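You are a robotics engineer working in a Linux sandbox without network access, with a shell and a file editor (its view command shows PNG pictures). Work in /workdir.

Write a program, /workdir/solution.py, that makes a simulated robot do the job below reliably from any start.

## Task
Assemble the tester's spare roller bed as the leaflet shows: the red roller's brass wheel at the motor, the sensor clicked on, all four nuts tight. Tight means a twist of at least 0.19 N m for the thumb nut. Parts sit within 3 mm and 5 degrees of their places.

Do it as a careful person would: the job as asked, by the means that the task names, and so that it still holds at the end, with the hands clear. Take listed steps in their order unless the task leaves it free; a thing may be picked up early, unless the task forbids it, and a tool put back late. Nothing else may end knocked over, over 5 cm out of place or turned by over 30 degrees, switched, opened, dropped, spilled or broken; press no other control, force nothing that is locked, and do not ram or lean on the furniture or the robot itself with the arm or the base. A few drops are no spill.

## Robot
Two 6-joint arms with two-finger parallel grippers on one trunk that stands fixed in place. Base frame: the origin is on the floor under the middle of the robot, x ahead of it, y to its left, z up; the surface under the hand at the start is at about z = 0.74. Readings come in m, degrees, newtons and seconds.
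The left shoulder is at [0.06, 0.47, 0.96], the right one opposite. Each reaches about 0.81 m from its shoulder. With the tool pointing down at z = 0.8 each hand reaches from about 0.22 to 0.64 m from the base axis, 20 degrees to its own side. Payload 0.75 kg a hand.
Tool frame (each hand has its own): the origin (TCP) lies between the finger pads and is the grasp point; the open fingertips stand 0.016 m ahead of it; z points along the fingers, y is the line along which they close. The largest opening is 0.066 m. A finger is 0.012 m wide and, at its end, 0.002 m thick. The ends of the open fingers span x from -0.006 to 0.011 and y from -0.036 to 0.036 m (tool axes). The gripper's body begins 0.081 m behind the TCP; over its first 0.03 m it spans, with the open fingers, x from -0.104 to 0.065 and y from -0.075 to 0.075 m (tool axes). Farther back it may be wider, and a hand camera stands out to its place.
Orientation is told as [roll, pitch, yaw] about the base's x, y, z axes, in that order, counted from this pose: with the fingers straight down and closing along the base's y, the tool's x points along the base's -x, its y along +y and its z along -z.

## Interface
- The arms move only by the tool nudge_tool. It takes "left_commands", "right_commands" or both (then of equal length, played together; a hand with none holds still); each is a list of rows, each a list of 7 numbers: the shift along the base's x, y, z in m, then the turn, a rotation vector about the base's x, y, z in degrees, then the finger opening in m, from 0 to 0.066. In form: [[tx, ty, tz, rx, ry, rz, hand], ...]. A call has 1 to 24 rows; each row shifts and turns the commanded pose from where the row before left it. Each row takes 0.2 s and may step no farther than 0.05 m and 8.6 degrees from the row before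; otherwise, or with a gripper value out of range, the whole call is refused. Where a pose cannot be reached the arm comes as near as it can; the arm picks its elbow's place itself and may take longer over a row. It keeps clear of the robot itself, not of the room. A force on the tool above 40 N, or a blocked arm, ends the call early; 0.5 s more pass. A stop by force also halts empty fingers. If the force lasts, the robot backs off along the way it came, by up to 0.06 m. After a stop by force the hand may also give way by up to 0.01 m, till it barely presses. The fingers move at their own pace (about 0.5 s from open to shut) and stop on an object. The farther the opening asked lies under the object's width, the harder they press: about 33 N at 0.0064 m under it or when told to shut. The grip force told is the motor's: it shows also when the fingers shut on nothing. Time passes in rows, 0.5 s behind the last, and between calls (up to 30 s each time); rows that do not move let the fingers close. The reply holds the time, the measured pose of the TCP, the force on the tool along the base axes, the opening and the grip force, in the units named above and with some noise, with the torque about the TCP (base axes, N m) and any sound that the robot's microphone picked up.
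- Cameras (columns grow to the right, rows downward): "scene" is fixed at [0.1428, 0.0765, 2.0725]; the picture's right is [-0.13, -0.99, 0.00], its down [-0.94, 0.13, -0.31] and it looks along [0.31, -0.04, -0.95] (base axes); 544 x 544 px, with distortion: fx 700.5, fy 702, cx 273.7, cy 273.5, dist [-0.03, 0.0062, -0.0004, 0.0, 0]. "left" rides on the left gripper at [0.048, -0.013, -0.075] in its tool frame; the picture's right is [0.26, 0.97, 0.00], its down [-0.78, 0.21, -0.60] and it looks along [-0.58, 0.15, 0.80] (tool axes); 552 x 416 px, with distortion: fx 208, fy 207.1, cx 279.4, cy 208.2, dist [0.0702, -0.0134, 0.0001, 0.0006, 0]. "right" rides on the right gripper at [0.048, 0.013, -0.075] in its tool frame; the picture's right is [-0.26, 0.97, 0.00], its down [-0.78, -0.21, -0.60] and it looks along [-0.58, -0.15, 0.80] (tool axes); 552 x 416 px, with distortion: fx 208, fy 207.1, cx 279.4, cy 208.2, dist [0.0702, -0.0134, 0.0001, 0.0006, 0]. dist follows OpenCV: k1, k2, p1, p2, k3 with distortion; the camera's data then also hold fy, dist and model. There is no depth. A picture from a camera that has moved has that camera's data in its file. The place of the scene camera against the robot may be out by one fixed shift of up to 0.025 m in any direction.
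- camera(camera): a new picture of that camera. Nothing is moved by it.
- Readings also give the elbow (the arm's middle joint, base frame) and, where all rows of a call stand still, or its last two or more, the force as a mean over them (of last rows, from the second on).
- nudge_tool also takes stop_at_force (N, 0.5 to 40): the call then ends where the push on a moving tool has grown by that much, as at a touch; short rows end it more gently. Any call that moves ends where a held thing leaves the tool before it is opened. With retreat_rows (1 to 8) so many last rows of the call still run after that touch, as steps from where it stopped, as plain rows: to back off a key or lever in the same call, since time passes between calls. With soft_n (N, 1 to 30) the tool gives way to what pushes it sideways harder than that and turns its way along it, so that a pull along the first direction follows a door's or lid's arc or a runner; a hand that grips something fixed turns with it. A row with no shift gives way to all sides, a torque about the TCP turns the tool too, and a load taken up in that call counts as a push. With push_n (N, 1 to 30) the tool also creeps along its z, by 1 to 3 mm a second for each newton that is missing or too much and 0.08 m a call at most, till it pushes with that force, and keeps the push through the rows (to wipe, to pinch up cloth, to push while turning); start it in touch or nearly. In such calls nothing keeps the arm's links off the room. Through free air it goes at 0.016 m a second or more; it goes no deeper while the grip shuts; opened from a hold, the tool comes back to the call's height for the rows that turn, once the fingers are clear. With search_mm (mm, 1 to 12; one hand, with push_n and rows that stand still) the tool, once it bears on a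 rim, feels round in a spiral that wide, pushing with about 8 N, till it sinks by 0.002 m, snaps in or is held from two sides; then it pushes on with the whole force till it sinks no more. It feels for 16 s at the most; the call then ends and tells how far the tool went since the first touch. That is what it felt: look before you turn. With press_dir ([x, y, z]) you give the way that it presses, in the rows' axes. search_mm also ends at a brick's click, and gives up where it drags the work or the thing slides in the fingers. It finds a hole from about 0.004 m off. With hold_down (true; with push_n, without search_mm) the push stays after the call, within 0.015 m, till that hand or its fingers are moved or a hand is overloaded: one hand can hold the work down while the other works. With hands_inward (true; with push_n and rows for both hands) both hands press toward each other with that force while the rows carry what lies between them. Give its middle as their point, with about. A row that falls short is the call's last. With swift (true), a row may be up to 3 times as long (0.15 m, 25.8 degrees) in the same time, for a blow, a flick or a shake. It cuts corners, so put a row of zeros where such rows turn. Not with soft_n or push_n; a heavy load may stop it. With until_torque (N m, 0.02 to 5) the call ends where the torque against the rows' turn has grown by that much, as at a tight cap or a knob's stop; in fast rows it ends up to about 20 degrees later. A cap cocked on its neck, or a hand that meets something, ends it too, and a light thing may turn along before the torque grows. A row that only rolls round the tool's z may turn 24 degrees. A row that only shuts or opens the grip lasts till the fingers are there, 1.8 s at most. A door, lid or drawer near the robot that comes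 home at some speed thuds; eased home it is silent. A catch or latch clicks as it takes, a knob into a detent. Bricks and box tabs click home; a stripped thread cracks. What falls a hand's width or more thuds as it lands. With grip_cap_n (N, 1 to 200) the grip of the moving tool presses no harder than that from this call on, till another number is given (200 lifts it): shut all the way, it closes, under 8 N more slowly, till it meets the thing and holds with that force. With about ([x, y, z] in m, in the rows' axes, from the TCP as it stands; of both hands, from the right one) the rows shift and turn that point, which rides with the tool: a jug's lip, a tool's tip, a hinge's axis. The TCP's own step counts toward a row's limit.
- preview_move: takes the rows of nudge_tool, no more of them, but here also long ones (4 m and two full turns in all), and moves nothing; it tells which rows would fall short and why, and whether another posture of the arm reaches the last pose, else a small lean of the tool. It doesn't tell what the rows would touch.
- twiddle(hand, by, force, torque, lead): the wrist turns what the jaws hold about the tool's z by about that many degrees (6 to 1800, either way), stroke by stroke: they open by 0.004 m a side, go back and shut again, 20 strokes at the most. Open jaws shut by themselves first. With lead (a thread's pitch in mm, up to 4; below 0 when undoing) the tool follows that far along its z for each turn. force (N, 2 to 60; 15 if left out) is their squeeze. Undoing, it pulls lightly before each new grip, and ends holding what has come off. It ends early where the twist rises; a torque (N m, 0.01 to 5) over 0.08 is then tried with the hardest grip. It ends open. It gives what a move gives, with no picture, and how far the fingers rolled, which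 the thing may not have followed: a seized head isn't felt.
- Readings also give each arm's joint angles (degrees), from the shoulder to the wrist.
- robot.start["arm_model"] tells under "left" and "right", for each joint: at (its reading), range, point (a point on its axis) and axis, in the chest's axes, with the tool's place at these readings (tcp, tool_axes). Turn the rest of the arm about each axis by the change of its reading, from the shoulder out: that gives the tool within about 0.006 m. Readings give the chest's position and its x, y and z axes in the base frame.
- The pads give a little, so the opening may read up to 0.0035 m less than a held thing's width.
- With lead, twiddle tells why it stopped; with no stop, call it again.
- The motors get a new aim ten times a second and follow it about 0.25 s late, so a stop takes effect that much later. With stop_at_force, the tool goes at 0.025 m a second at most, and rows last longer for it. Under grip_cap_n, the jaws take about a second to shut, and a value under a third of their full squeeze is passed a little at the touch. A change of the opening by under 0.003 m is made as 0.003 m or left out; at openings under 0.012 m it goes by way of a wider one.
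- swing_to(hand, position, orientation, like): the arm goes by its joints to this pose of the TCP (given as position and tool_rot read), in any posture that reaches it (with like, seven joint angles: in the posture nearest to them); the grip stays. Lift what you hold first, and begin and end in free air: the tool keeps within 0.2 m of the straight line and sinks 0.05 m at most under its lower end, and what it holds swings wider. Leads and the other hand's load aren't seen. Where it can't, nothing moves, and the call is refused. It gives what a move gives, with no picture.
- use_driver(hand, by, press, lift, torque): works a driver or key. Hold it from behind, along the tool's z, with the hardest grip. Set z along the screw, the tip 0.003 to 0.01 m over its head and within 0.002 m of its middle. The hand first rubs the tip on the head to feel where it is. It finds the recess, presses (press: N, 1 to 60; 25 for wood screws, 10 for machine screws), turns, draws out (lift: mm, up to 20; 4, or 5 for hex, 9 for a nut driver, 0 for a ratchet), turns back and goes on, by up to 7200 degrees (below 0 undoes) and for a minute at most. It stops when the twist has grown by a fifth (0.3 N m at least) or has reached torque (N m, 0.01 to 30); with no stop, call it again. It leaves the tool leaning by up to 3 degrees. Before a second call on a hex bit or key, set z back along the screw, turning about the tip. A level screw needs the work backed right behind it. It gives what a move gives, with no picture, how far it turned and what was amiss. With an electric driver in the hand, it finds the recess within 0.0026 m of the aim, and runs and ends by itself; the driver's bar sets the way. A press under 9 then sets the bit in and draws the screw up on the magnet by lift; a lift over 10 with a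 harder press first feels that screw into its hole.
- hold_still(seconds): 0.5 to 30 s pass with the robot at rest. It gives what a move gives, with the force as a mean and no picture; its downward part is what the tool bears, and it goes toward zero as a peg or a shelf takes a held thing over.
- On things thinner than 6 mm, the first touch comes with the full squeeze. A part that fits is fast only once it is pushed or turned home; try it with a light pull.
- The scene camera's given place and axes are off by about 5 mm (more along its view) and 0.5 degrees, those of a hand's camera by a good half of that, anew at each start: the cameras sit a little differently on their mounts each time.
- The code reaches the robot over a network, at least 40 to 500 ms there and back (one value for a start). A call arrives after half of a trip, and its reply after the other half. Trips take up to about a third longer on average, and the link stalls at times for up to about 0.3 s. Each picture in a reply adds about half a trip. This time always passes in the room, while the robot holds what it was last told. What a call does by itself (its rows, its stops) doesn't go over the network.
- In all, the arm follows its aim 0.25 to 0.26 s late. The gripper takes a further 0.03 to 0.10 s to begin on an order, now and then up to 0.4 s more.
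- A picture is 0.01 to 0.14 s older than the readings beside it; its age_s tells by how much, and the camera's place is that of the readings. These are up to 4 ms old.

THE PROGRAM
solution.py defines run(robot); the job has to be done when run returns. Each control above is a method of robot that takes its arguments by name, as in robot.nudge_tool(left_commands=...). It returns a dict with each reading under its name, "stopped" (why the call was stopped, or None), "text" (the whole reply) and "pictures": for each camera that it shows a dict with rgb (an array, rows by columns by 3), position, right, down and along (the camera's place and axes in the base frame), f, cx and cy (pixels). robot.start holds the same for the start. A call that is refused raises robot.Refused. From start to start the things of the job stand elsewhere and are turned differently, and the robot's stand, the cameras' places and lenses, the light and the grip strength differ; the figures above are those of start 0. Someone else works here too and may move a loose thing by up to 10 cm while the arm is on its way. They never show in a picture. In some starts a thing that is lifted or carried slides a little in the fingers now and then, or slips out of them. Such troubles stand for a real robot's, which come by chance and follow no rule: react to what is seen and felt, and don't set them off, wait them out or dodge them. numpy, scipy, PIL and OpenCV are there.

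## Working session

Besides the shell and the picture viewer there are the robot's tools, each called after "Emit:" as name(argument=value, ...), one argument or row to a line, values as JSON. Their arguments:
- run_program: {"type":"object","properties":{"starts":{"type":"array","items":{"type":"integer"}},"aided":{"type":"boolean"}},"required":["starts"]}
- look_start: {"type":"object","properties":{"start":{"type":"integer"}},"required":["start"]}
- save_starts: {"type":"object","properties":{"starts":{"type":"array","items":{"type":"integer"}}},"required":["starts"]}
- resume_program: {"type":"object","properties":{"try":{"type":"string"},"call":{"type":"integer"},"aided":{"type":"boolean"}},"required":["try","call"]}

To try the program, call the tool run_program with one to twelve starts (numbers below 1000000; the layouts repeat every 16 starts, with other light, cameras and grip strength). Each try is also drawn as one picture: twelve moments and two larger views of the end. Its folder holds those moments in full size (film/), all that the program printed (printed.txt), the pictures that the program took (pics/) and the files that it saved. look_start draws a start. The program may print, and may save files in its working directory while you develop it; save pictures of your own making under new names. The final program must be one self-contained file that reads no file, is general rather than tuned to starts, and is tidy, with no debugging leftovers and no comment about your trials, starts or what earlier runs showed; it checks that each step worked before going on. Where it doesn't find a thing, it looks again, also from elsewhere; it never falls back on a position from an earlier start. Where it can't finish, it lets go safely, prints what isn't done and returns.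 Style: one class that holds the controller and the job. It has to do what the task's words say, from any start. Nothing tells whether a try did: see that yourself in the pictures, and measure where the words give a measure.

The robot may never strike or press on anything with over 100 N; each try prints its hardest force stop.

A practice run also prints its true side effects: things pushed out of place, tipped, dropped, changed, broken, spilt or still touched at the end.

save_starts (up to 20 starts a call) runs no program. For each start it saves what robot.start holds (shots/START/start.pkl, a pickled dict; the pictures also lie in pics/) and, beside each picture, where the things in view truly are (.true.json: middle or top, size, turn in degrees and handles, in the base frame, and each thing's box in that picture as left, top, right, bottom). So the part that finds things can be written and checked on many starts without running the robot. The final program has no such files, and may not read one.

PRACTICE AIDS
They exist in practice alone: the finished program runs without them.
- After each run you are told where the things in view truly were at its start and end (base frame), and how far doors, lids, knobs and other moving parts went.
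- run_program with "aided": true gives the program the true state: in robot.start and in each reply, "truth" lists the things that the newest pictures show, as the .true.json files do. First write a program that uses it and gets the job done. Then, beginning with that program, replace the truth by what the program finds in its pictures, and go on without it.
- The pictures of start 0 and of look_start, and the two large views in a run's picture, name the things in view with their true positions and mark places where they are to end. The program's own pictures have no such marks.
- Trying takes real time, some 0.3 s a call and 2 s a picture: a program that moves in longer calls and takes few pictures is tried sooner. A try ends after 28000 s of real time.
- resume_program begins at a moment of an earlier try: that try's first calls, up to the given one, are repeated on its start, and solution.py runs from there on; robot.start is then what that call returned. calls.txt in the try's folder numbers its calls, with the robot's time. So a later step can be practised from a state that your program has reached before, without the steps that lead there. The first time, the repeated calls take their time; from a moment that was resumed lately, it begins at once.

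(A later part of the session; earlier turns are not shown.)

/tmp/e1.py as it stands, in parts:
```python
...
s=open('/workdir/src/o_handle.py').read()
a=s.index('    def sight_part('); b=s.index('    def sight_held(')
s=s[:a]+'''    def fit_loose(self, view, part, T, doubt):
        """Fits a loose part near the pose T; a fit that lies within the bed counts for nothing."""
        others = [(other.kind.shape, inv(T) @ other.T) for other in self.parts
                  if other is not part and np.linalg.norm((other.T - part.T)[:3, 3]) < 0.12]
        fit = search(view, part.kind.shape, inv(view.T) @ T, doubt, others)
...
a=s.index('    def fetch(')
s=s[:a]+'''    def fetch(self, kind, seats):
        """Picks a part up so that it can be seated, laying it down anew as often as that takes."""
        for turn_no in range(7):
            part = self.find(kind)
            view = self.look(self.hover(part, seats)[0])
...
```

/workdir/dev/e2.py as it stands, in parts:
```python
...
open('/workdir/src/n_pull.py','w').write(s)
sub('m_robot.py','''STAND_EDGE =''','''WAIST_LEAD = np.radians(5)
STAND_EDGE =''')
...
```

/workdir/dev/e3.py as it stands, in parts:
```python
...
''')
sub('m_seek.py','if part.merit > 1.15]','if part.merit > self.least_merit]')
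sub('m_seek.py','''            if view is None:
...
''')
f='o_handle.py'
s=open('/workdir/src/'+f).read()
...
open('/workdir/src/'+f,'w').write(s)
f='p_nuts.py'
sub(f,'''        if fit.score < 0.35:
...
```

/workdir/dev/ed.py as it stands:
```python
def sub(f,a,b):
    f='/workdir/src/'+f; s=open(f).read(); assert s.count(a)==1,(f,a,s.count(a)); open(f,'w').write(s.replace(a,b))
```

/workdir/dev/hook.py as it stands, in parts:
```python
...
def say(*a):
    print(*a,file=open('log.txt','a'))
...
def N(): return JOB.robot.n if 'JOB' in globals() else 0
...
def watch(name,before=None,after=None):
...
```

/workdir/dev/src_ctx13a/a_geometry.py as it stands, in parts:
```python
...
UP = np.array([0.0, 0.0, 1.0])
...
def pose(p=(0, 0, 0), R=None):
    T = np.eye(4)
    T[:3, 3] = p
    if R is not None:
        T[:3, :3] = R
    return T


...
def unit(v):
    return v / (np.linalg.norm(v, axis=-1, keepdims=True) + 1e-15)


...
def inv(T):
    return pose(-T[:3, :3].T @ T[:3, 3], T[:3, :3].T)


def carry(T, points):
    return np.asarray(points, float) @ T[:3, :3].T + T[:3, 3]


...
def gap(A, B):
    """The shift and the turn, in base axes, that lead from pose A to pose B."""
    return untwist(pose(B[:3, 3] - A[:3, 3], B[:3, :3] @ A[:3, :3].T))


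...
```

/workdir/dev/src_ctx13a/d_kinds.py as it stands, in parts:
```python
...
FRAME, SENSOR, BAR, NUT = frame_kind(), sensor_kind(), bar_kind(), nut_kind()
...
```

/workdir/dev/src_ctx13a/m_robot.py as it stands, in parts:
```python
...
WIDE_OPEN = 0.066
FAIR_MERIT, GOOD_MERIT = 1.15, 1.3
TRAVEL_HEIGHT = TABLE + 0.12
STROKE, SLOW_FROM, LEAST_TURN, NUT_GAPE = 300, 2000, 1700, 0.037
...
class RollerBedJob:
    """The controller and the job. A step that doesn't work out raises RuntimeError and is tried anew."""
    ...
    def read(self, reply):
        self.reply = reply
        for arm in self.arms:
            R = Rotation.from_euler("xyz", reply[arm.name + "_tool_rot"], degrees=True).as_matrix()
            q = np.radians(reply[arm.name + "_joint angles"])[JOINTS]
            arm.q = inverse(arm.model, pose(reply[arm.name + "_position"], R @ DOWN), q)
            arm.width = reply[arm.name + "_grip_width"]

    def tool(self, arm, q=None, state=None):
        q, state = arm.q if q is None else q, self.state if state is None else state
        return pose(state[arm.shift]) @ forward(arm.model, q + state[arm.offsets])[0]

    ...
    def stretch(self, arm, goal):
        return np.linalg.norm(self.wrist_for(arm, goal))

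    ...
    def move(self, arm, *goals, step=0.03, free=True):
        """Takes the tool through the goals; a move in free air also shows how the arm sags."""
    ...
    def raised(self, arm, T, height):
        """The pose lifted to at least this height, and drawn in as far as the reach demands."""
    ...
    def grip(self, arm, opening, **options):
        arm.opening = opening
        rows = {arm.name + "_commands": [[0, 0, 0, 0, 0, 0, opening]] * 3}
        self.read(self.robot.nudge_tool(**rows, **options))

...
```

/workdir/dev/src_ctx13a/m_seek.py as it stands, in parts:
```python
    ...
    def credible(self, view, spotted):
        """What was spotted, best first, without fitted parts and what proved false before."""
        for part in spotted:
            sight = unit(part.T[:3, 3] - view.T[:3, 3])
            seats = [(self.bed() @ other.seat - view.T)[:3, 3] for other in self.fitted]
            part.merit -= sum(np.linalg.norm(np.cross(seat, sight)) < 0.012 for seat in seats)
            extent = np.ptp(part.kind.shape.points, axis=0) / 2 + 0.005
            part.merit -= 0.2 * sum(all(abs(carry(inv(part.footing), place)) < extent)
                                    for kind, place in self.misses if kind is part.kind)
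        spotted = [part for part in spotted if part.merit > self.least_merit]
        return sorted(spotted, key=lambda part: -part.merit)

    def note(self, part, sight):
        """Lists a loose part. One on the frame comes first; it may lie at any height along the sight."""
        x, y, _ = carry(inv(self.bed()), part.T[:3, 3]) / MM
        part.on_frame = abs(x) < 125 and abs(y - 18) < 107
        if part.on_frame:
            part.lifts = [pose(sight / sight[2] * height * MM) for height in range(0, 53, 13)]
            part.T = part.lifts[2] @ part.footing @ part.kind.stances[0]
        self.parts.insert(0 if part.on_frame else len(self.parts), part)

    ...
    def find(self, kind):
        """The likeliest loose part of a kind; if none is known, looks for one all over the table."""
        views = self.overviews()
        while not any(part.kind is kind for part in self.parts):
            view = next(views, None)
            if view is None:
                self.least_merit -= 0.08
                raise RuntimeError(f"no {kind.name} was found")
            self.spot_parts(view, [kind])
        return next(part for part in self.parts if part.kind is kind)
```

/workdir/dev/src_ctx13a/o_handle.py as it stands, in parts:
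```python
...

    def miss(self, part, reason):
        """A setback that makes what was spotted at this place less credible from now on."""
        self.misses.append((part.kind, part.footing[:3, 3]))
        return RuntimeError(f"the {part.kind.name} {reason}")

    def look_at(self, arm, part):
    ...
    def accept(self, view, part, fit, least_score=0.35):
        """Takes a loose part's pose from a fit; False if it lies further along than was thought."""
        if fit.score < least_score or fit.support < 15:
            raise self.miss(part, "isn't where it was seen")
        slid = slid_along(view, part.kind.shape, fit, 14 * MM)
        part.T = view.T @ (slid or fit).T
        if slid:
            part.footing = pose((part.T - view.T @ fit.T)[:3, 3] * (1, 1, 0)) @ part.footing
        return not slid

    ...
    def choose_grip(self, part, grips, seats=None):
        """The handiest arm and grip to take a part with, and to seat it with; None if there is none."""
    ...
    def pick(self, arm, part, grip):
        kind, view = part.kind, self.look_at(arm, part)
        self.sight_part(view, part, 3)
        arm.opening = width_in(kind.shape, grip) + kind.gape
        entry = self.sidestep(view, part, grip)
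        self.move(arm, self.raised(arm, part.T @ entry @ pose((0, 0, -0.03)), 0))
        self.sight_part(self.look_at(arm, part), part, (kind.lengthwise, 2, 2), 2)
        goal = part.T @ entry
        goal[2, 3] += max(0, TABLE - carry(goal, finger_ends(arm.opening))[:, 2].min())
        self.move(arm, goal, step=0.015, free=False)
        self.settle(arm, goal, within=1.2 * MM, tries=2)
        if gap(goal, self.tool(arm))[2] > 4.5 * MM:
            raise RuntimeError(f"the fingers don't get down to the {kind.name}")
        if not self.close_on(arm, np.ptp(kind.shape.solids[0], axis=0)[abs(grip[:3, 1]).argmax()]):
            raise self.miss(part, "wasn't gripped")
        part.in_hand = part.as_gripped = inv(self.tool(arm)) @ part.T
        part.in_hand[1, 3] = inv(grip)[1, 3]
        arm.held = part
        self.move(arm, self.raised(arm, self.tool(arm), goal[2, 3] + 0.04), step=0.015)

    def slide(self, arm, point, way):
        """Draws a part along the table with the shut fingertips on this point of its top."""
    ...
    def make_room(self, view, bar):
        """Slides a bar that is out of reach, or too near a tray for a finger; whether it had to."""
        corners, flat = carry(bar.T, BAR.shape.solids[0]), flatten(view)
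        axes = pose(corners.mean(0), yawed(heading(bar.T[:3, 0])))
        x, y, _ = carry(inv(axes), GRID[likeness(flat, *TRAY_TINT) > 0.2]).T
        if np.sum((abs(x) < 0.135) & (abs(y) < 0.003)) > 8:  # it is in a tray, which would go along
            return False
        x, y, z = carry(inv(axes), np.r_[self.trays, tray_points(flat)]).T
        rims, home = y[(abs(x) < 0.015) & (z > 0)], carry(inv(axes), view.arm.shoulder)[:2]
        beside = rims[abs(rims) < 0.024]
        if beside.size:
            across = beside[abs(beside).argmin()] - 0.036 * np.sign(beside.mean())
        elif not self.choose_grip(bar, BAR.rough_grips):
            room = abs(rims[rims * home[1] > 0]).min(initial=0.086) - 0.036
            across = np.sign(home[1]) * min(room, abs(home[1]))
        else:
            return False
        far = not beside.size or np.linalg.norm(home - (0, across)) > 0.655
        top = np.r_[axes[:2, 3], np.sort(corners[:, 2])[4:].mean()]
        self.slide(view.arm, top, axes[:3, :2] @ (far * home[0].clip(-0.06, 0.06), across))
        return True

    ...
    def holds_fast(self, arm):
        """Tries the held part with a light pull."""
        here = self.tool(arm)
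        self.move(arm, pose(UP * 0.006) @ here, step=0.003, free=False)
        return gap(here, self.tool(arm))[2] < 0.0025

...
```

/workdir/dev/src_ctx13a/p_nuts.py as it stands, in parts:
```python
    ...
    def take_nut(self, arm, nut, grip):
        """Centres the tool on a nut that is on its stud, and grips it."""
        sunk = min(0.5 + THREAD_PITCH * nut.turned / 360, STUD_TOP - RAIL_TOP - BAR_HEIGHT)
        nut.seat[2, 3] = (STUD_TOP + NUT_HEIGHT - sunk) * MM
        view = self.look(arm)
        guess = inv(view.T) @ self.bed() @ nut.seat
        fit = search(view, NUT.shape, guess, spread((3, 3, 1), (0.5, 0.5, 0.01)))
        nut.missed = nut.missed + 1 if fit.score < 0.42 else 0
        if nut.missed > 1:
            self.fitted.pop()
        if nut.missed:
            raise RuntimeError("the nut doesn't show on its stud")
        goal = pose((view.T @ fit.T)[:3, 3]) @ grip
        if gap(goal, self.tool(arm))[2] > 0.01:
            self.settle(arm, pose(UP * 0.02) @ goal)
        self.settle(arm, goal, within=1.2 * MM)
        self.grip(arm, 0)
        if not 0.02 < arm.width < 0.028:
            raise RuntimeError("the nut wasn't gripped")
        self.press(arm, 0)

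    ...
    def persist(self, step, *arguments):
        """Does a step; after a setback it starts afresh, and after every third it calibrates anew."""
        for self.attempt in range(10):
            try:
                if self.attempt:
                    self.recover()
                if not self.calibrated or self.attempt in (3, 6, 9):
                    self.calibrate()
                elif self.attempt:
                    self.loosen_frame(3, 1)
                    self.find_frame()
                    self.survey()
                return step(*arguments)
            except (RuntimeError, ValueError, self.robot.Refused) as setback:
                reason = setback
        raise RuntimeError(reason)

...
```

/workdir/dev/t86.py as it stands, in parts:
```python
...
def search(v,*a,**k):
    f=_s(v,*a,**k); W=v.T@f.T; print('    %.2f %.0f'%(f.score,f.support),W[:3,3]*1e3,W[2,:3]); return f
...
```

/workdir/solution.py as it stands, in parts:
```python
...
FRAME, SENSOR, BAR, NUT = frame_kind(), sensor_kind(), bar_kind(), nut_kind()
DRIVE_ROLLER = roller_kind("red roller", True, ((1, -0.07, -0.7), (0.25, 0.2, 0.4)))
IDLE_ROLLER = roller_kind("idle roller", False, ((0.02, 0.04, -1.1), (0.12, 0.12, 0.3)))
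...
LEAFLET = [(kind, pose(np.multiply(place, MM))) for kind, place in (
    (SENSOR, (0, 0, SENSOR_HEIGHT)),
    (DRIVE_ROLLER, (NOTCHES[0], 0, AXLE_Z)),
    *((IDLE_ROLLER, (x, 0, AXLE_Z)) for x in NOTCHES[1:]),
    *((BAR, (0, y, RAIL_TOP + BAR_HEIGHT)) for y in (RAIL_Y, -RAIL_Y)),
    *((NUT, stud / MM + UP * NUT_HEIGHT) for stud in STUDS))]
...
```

View /workdir/pics/a.png

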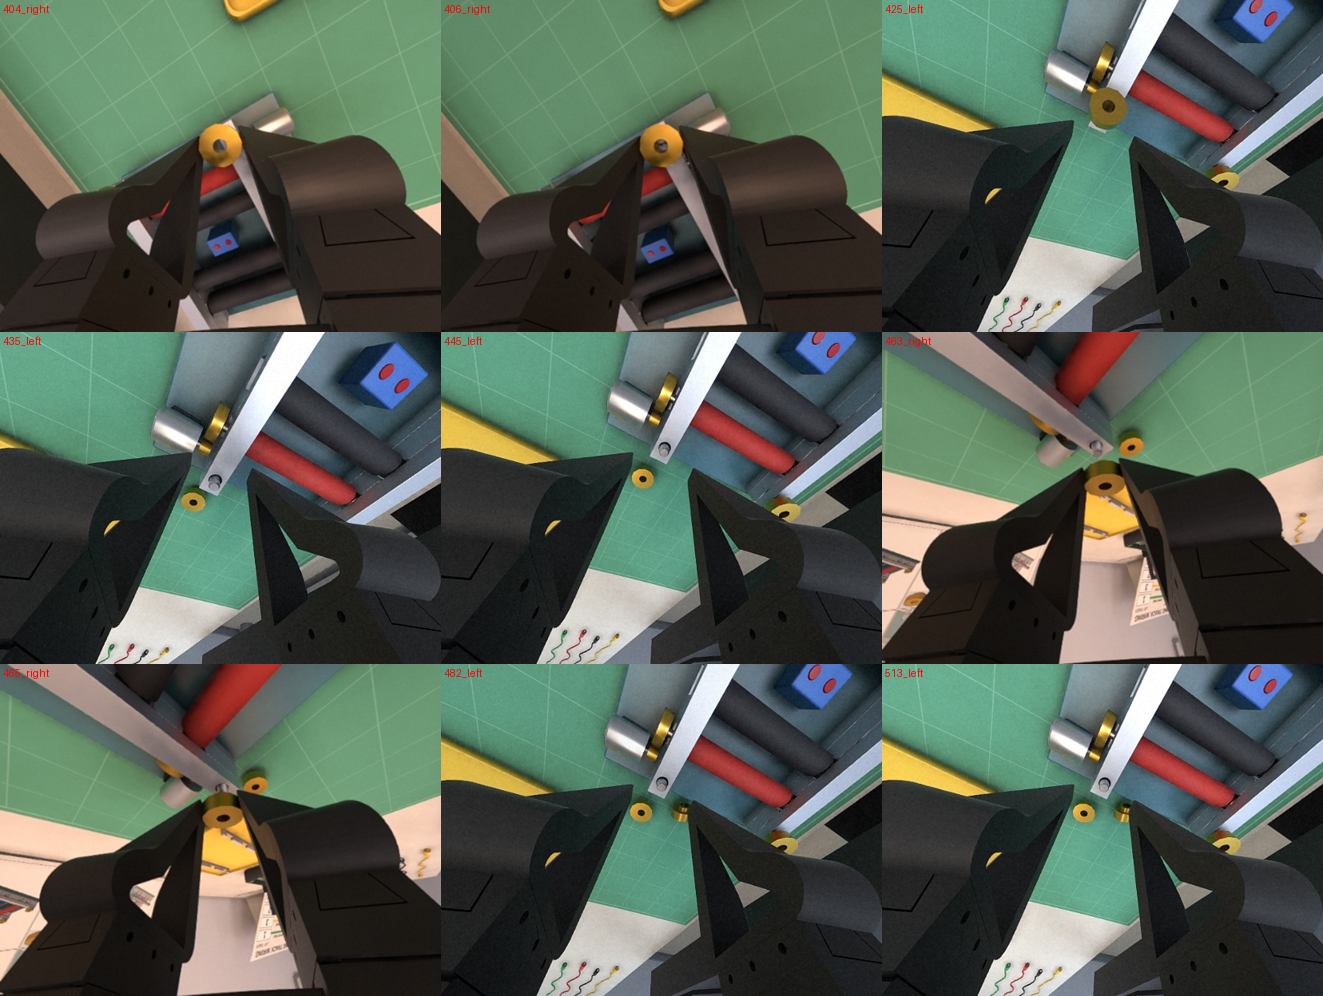

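```bash
cd /workdir; cp -r src dev/src_ctx14a; cat > dev/e4.py <<'E'
import sys; sys.path.insert(0,'dev')
from ed import sub
sub('o_handle.py','''        self.move(arm, pose(UP * 0.006) @ here, step=0.003, free=False)
        return gap(here, self.tool(arm))[2] < 0.0025''','''        self.move(arm, pose(UP * 0.009) @ here, step=0.003, free=False)
        return gap(here, self.tool(arm))[2] < 0.0035''')
sub('p_nuts.py','''            self.fitted.pop()
''','''            self.dropped.add(self.fitted.pop().kind.name)
''')
sub('m_seek.py','''                self.least_merit -= 0.08
''','''                self.least_merit -= 0.08
                self.dropped.add(kind.name)
''')
sub('o_handle.py','''    def miss(self, part, reason):
        """A setback that makes what was spotted at this place less credible from now on."""
        self.misses.append((part.kind, part.footing[:3, 3]))
''','''    def miss(self, part, reason):
        """A setback that discredits what was spotted here; a part seen clearly is trusted for longer."""
        discredit = 0.04 * self.attempt - 0.1 if part.clear else 0.2
        self.misses.append((part.kind, part.footing[:3, 3], discredit))
''')
sub('o_handle.py','''        if fit.score < least_score or fit.support < 15:
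            raise''','''        part.clear = fit.score > CLEAR_FIT or part.clear and fit.score > least_score
        if fit.score < least_score or fit.support < 15:
            raise''')
sub('m_seek.py','''            part.merit -= 0.2 * sum(all(abs(carry(inv(part.footing), place)) < extent)
                                    for kind, place in self.misses if kind is part.kind)''','''            part.merit -= sum(discredit for kind, place, discredit in self.misses
                              if kind is part.kind and all(abs(carry(inv(part.footing), place)) < extent))''')
sub('m_seek.py','''        part.on_frame = abs(x) < 125 and abs(y - 18) < 107
''','''        part.clear, part.on_frame = False, abs(x) < 125 and abs(y - 18) < 107
''')
sub('m_robot.py','FAIR_MERIT, GOOD_MERIT = 1.15, 1.3','FAIR_MERIT, GOOD_MERIT, CLEAR_FIT = 1.15, 1.3, 0.62')
sub('o_handle.py','''        arm.held = part
        self.move(arm, self.raised(arm, self.tool(arm), goal[2, 3] + 0.04), step=0.015)''','''        arm.held, self.misses = part, [miss for miss in self.misses if miss[2] > 0]
        self.move(arm, self.raised(arm, self.tool(arm), goal[2, 3] + 0.04), step=0.015)''')
sub('o_handle.py','''        if np.sum((abs(x) < 0.135) & (abs(y) < 0.003)) > 8:  # it is in a tray, which would go along
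            return False
''','''        in_tray = np.sum((abs(x) < 0.135) & (abs(y) < 0.003)) > 8
''')
sub('o_handle.py','''        if beside.size:
            across = beside[abs(beside).argmin()] - 0.036 * np.sign(beside.mean())
        elif not self.choose_grip(bar, BAR.rough_grips):
            room = abs(rims[rims * home[1] > 0]).min(initial=0.086) - 0.036
            across = np.sign(home[1]) * min(room, abs(home[1]))
        else:
            return False
        far = not beside.size or np.linalg.norm(home - (0, across)) > 0.655
        top = np.r_[axes[:2, 3], np.sort(corners[:, 2])[4:].mean()]
        self.slide(view.arm, top, axes[:3, :2] @ (far * home[0].clip(-0.06, 0.06), across))
        return True''','''        along = home[0].clip(-0.06, 0.06)
        if beside.size and not in_tray:
            across = beside[abs(beside).argmin()] - 0.036 * np.sign(beside.mean())
            along *= np.linalg.norm(home - (0, across)) > 0.655
        elif self.choose_grip(bar, BAR.rough_grips):
            return False
        elif in_tray:  # only a little, as the tray may go along
            along, across = 0.02 * unit(home)
        else:
            room = abs(rims[rims * home[1] > 0]).min(initial=0.086) - 0.036
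            across = np.sign(home[1]) * min(room, abs(home[1]))
        top = np.r_[axes[:2, 3], np.sort(corners[:, 2])[4:].mean()]
        self.slide(view.arm, top, axes[:3, :2] @ (along, across))
        return True''')
sub('p_nuts.py','range(10):\n            try:','range(13):\n            try:')
sub('p_nuts.py','self.attempt in (3, 6, 9)','self.attempt in (3, 6, 9, 12)')
E
python3 dev/e4.py; diff -r dev/src_ctx14a src | grep -c '^[<>]'; cat src/*.py | awk 'length>105'
# how well do false and true parts score in close views of the logged runs?
python3 - <<'E'
import glob,re
rows=[]
for f in sorted(glob.glob('/workdir/runs/04[0-9]_*/log.txt')+glob.glob('/workdir/runs/05[01]_*/log.txt')):
    L=open(f).read().splitlines()
    for i,l in enumerate(L):
        if "wasn't gripped" in l and 'SETBACK' in l or 'out of reach' in l and 'SETBACK' in l:
            sc=[re.search(r'fit\d+ (.*) score (\S+)',m) for m in L[max(0,i-8):i]]
            print(f.split('/')[-2],l[:70],[m[2] for m in sc if m and m[1]!='frame'][-3:])
E
```

```text
45
                              if kind is part.kind and all(abs(carry(inv(part.footing), place)) < extent))
040_start71 16 SETBACK in calibrate : a place is out of reach ['0.87', '0.94']
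040_start71 43 SETBACK in calibrate : a place is out of reach ['0.92', '0.93']
040_start79 204 SETBACK in hover : the clamp bar is out of reach ['0.72', '0.54', '0.48']
040_start79 209 SETBACK in hover : the clamp bar is out of reach []
040_start79 215 SETBACK in hover : the clamp bar is out of reach ['0.72', '0.51', '0.30']
040_start79 229 SETBACK in hover : the clamp bar is out of reach ['0.70', '0.53', '0.36']
041_start73 236 SETBACK in pick : the clamp bar wasn't gripped ['0.78', '0.79', '0.82']
041_start79 352 SETBACK in pick : the idle roller wasn't gripped ['0.78', '0.72', '0.77']
041_start79 397 SETBACK in pick : the idle roller wasn't gripped ['0.80', '0.75', '0.76']
041_start79 418 SETBACK in pick : the idle roller wasn't gripped ['0.78', '0.84', '0.78']
041_start79 439 SETBACK in pick : the idle roller wasn't gripped ['0.81', '0.76', '0.76']
041_start80 558 SETBACK in pick : the thumb nut wasn't gripped ['0.47', '0.76', '0.80']
042_start100 217 SETBACK in pick : the sensor wasn't gripped ['0.53', '0.43', '0.42']
042_start100 301 SETBACK in hover : the sensor is out of reach ['0.61', '0.54', '0.70']
042_start105 245 SETBACK in pick : the clamp bar wasn't gripped ['0.49', '0.47']
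042_start105 264 SETBACK in pick : the clamp bar wasn't gripped ['0.54', '0.49']
042_start108 408 SETBACK in hover : the clamp bar is out of reach []
042_start108 475 SETBACK in pick : the clamp bar wasn't gripped ['0.49', '0.46', '0.54']
042_start108 502 SETBACK in hover : the clamp bar is out of reach []
042_start93 338 SETBACK in hover : the clamp bar is out of reach ['0.71']
042_start93 372 SETBACK in pick : the clamp bar wasn't gripped ['0.62', '0.57']
042_start93 432 SETBACK in pick : the clamp bar wasn't gripped ['0.49', '0.48']
042_start93 466 SETBACK in pick : the clamp bar wasn't gripped ['0.46', '0.49']
042_start95 127 SETBACK in hover : the red roller is out of reach ['0.82']
042_start95 131 SETBACK in hover : the red roller is out of reach []
042_start95 186 SETBACK in hover : the red roller is out of reach []
042_start95 568 SETBACK in pick : the clamp bar wasn't gripped ['0.50', '0.52']
042_start95 683 SETBACK in pick : the clamp bar wasn't gripped ['0.47', '0.44']
042_start97 274 SETBACK in pick : the idle roller wasn't gripped ['0.44', '0.42', '0.43']
042_start97 361 SETBACK in pick : the idle roller wasn't gripped ['0.40', '0.39', '0.40']
042_start97 379 SETBACK in pick : the idle roller wasn't gripped ['0.38', '0.44', '0.43']
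043_start110 570 SETBACK in screw_down : the nut is out of reach ['0.76', '0.85', '0.84']
043_start110 575 SETBACK in screw_down : the nut is out of reach []
043_start110 579 SETBACK in screw_down : the nut is out of reach []
043_start110 603 SETBACK in screw_down : the nut is out of reach []
043_start110 607 SETBACK in screw_down : the nut is out of reach []
043_start110 611 SETBACK in screw_down : the nut is out of reach []
043_start110 635 SETBACK in screw_down : the nut is out of reach []
043_start110 639 SETBACK in screw_down : the nut is out of reach []
043_start110 643 SETBACK in screw_down : the nut is out of reach []
043_start110 667 SETBACK in screw_down : the nut is out of reach []
043_start122 616 SETBACK in screw_down : the nut is out of reach ['0.88', '0.88', '0.83']
043_start122 621 SETBACK in screw_down : the nut is out of reach []
043_start122 625 SETBACK in screw_down : the nut is out of reach []
043_start122 676 SETBACK in take_nut : the nut wasn't gripped ['0.81', '0.76']
046_start108 176 SETBACK in stroke_grip : the nut is out of reach ['0.85', '0.85', '0.84']
046_start108 181 SETBACK in stroke_grip : the nut is out of reach []
046_start108 185 SETBACK in stroke_grip : the nut is out of reach []
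046_start113 216 SETBACK in stroke_grip : the nut is out of reach ['0.82']
046_start113 224 SETBACK in stroke_grip : the nut is out of reach []
046_start113 253 SETBACK in stroke_grip : the nut is out of reach []
046_start113 261 SETBACK in stroke_grip : the nut is out of reach []
046_start113 269 SETBACK in stroke_grip : the nut is out of reach []
046_start113 298 SETBACK in stroke_grip : the nut is out of reach []
046_start113 306 SETBACK in stroke_grip : the nut is out of reach []
046_start113 314 SETBACK in stroke_grip : the nut is out of reach []
046_start113 343 SETBACK in stroke_grip : the nut is out of reach []
046_start124 278 SETBACK in pick : the thumb nut wasn't gripped ['0.47', '0.82', '0.84']
048_start217 125 SETBACK in pick : the clamp bar wasn't gripped ['0.67', '0.86', '0.85']
048_start25 112 SETBACK in pick : the clamp bar wasn't gripped ['0.65', '0.92', '0.86']
048_start41 96 SETBACK in pick : the clamp bar wasn't gripped ['0.80', '0.81', '0.84']
048_start41 136 SETBACK in pick : the clamp bar wasn't gripped ['0.66', '0.93', '0.96']
050_start16 130 SETBACK in pick : the sensor wasn't gripped ['0.48', '0.64', '0.49']
050_start213 346 SETBACK in pick : the thumb nut wasn't gripped ['0.44', '0.55', '0.48']
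050_start24 299 SETBACK in pick : the thumb nut wasn't gripped ['0.35', '0.53', '0.52']
051_start16 84 SETBACK in pick : the sensor wasn't gripped ['0.54', '0.62', '0.66']
051_start18 95 SETBACK in pick : the sensor wasn't gripped ['0.48', '0.43', '0.48']
051_start18 104 SETBACK in hover : the sensor is out of reach ['0.62', '0.76', '0.54']
051_start18 131 SETBACK in hover : the sensor is out of reach ['0.70', '0.74', '0.58']
051_start18 138 SETBACK in hover : the sensor is out of reach ['0.71', '0.76', '0.54']
051_start18 192 SETBACK in hover : the sensor is out of reach ['0.53', '0.57', '0.42']
051_start19 84 SETBACK in pick : the sensor wasn't gripped ['0.55', '0.76', '0.74']
051_start19 107 SETBACK in pick : the sensor wasn't gripped ['0.53', '0.73', '0.67']
```

```bash
cd /workdir; cat > dev/e5.py <<'E'
import sys; sys.path.insert(0,'dev')
from ed import sub
sub('o_handle.py','''        part.clear = fit.score > CLEAR_FIT or part.clear and fit.score > least_score
''','''        part.clear = fit.score > CLEAR_FIT
''')
sub('m_robot.py','1.15, 1.3, 0.62','1.15, 1.3, 0.68')
sub('m_seek.py','''            part.merit -= sum(discredit for kind, place, discredit in self.misses
                              if kind is part.kind and all(abs(carry(inv(part.footing), place)) < extent))''','''            for kind, place, discredit in self.misses:
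                if kind is part.kind and all(abs(carry(inv(part.footing), place)) < extent):
                    part.merit -= discredit''')
E
python3 dev/e5.py; cat src/*.py | awk 'length>105'
cat > dev/x11.py <<'E'
exec(open('/workdir/dev/hook.py').read())
# bars and nuts; each nut gets only two strokes
LEAFLET[:]=[(k,T) for k,T in LEAFLET if k in (BAR,NUT)]
_survey=RollerBedJob.spot_parts
def spot_parts(s,view,kinds):
    keep=LEAFLET[:]
    LEAFLET.extend([(SENSOR,0),(DRIVE_ROLLER,0)]+[(IDLE_ROLLER,0)]*3)
    try: return _survey(s,view,kinds)
    finally: LEAFLET[:]=keep
RollerBedJob.spot_parts=spot_parts
_hf=RollerBedJob.holds_fast
def holds_fast(s,arm):
    here=s.tool(arm); r=_hf(s,arm); say(N(),'RISE %.1f'%(gap(here,s.tool(arm))[2]*1e3),arm.name,'stretch %.3f'%s.stretch(arm,here),s.reply[arm.name+'_force']); return r
RollerBedJob.holds_fast=holds_fast
class Done(BaseException): pass
_tn=RollerBedJob.take_nut; _sd=RollerBedJob.screw_down
def take_nut(s,arm,nut,grip):
    _tn(s,arm,nut,grip)
    if nut.turned>200:
        s.grip(arm,NUT_GAPE); s.move(arm, pose(UP * 0.03) @ s.tool(arm), step=0.01); raise Done
def screw_down(s,nut):
    try: _sd(s,nut)
    except Done: say(N(),'NUT ON')
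RollerBedJob.take_nut=take_nut; RollerBedJob.screw_down=screw_down
watch('close_on',None,lambda s,r,a,g:(r,a.width))
E
echo "exec(open('/workdir/dev/x11.py').read())" > solution.py
```

```text
(no output)
```

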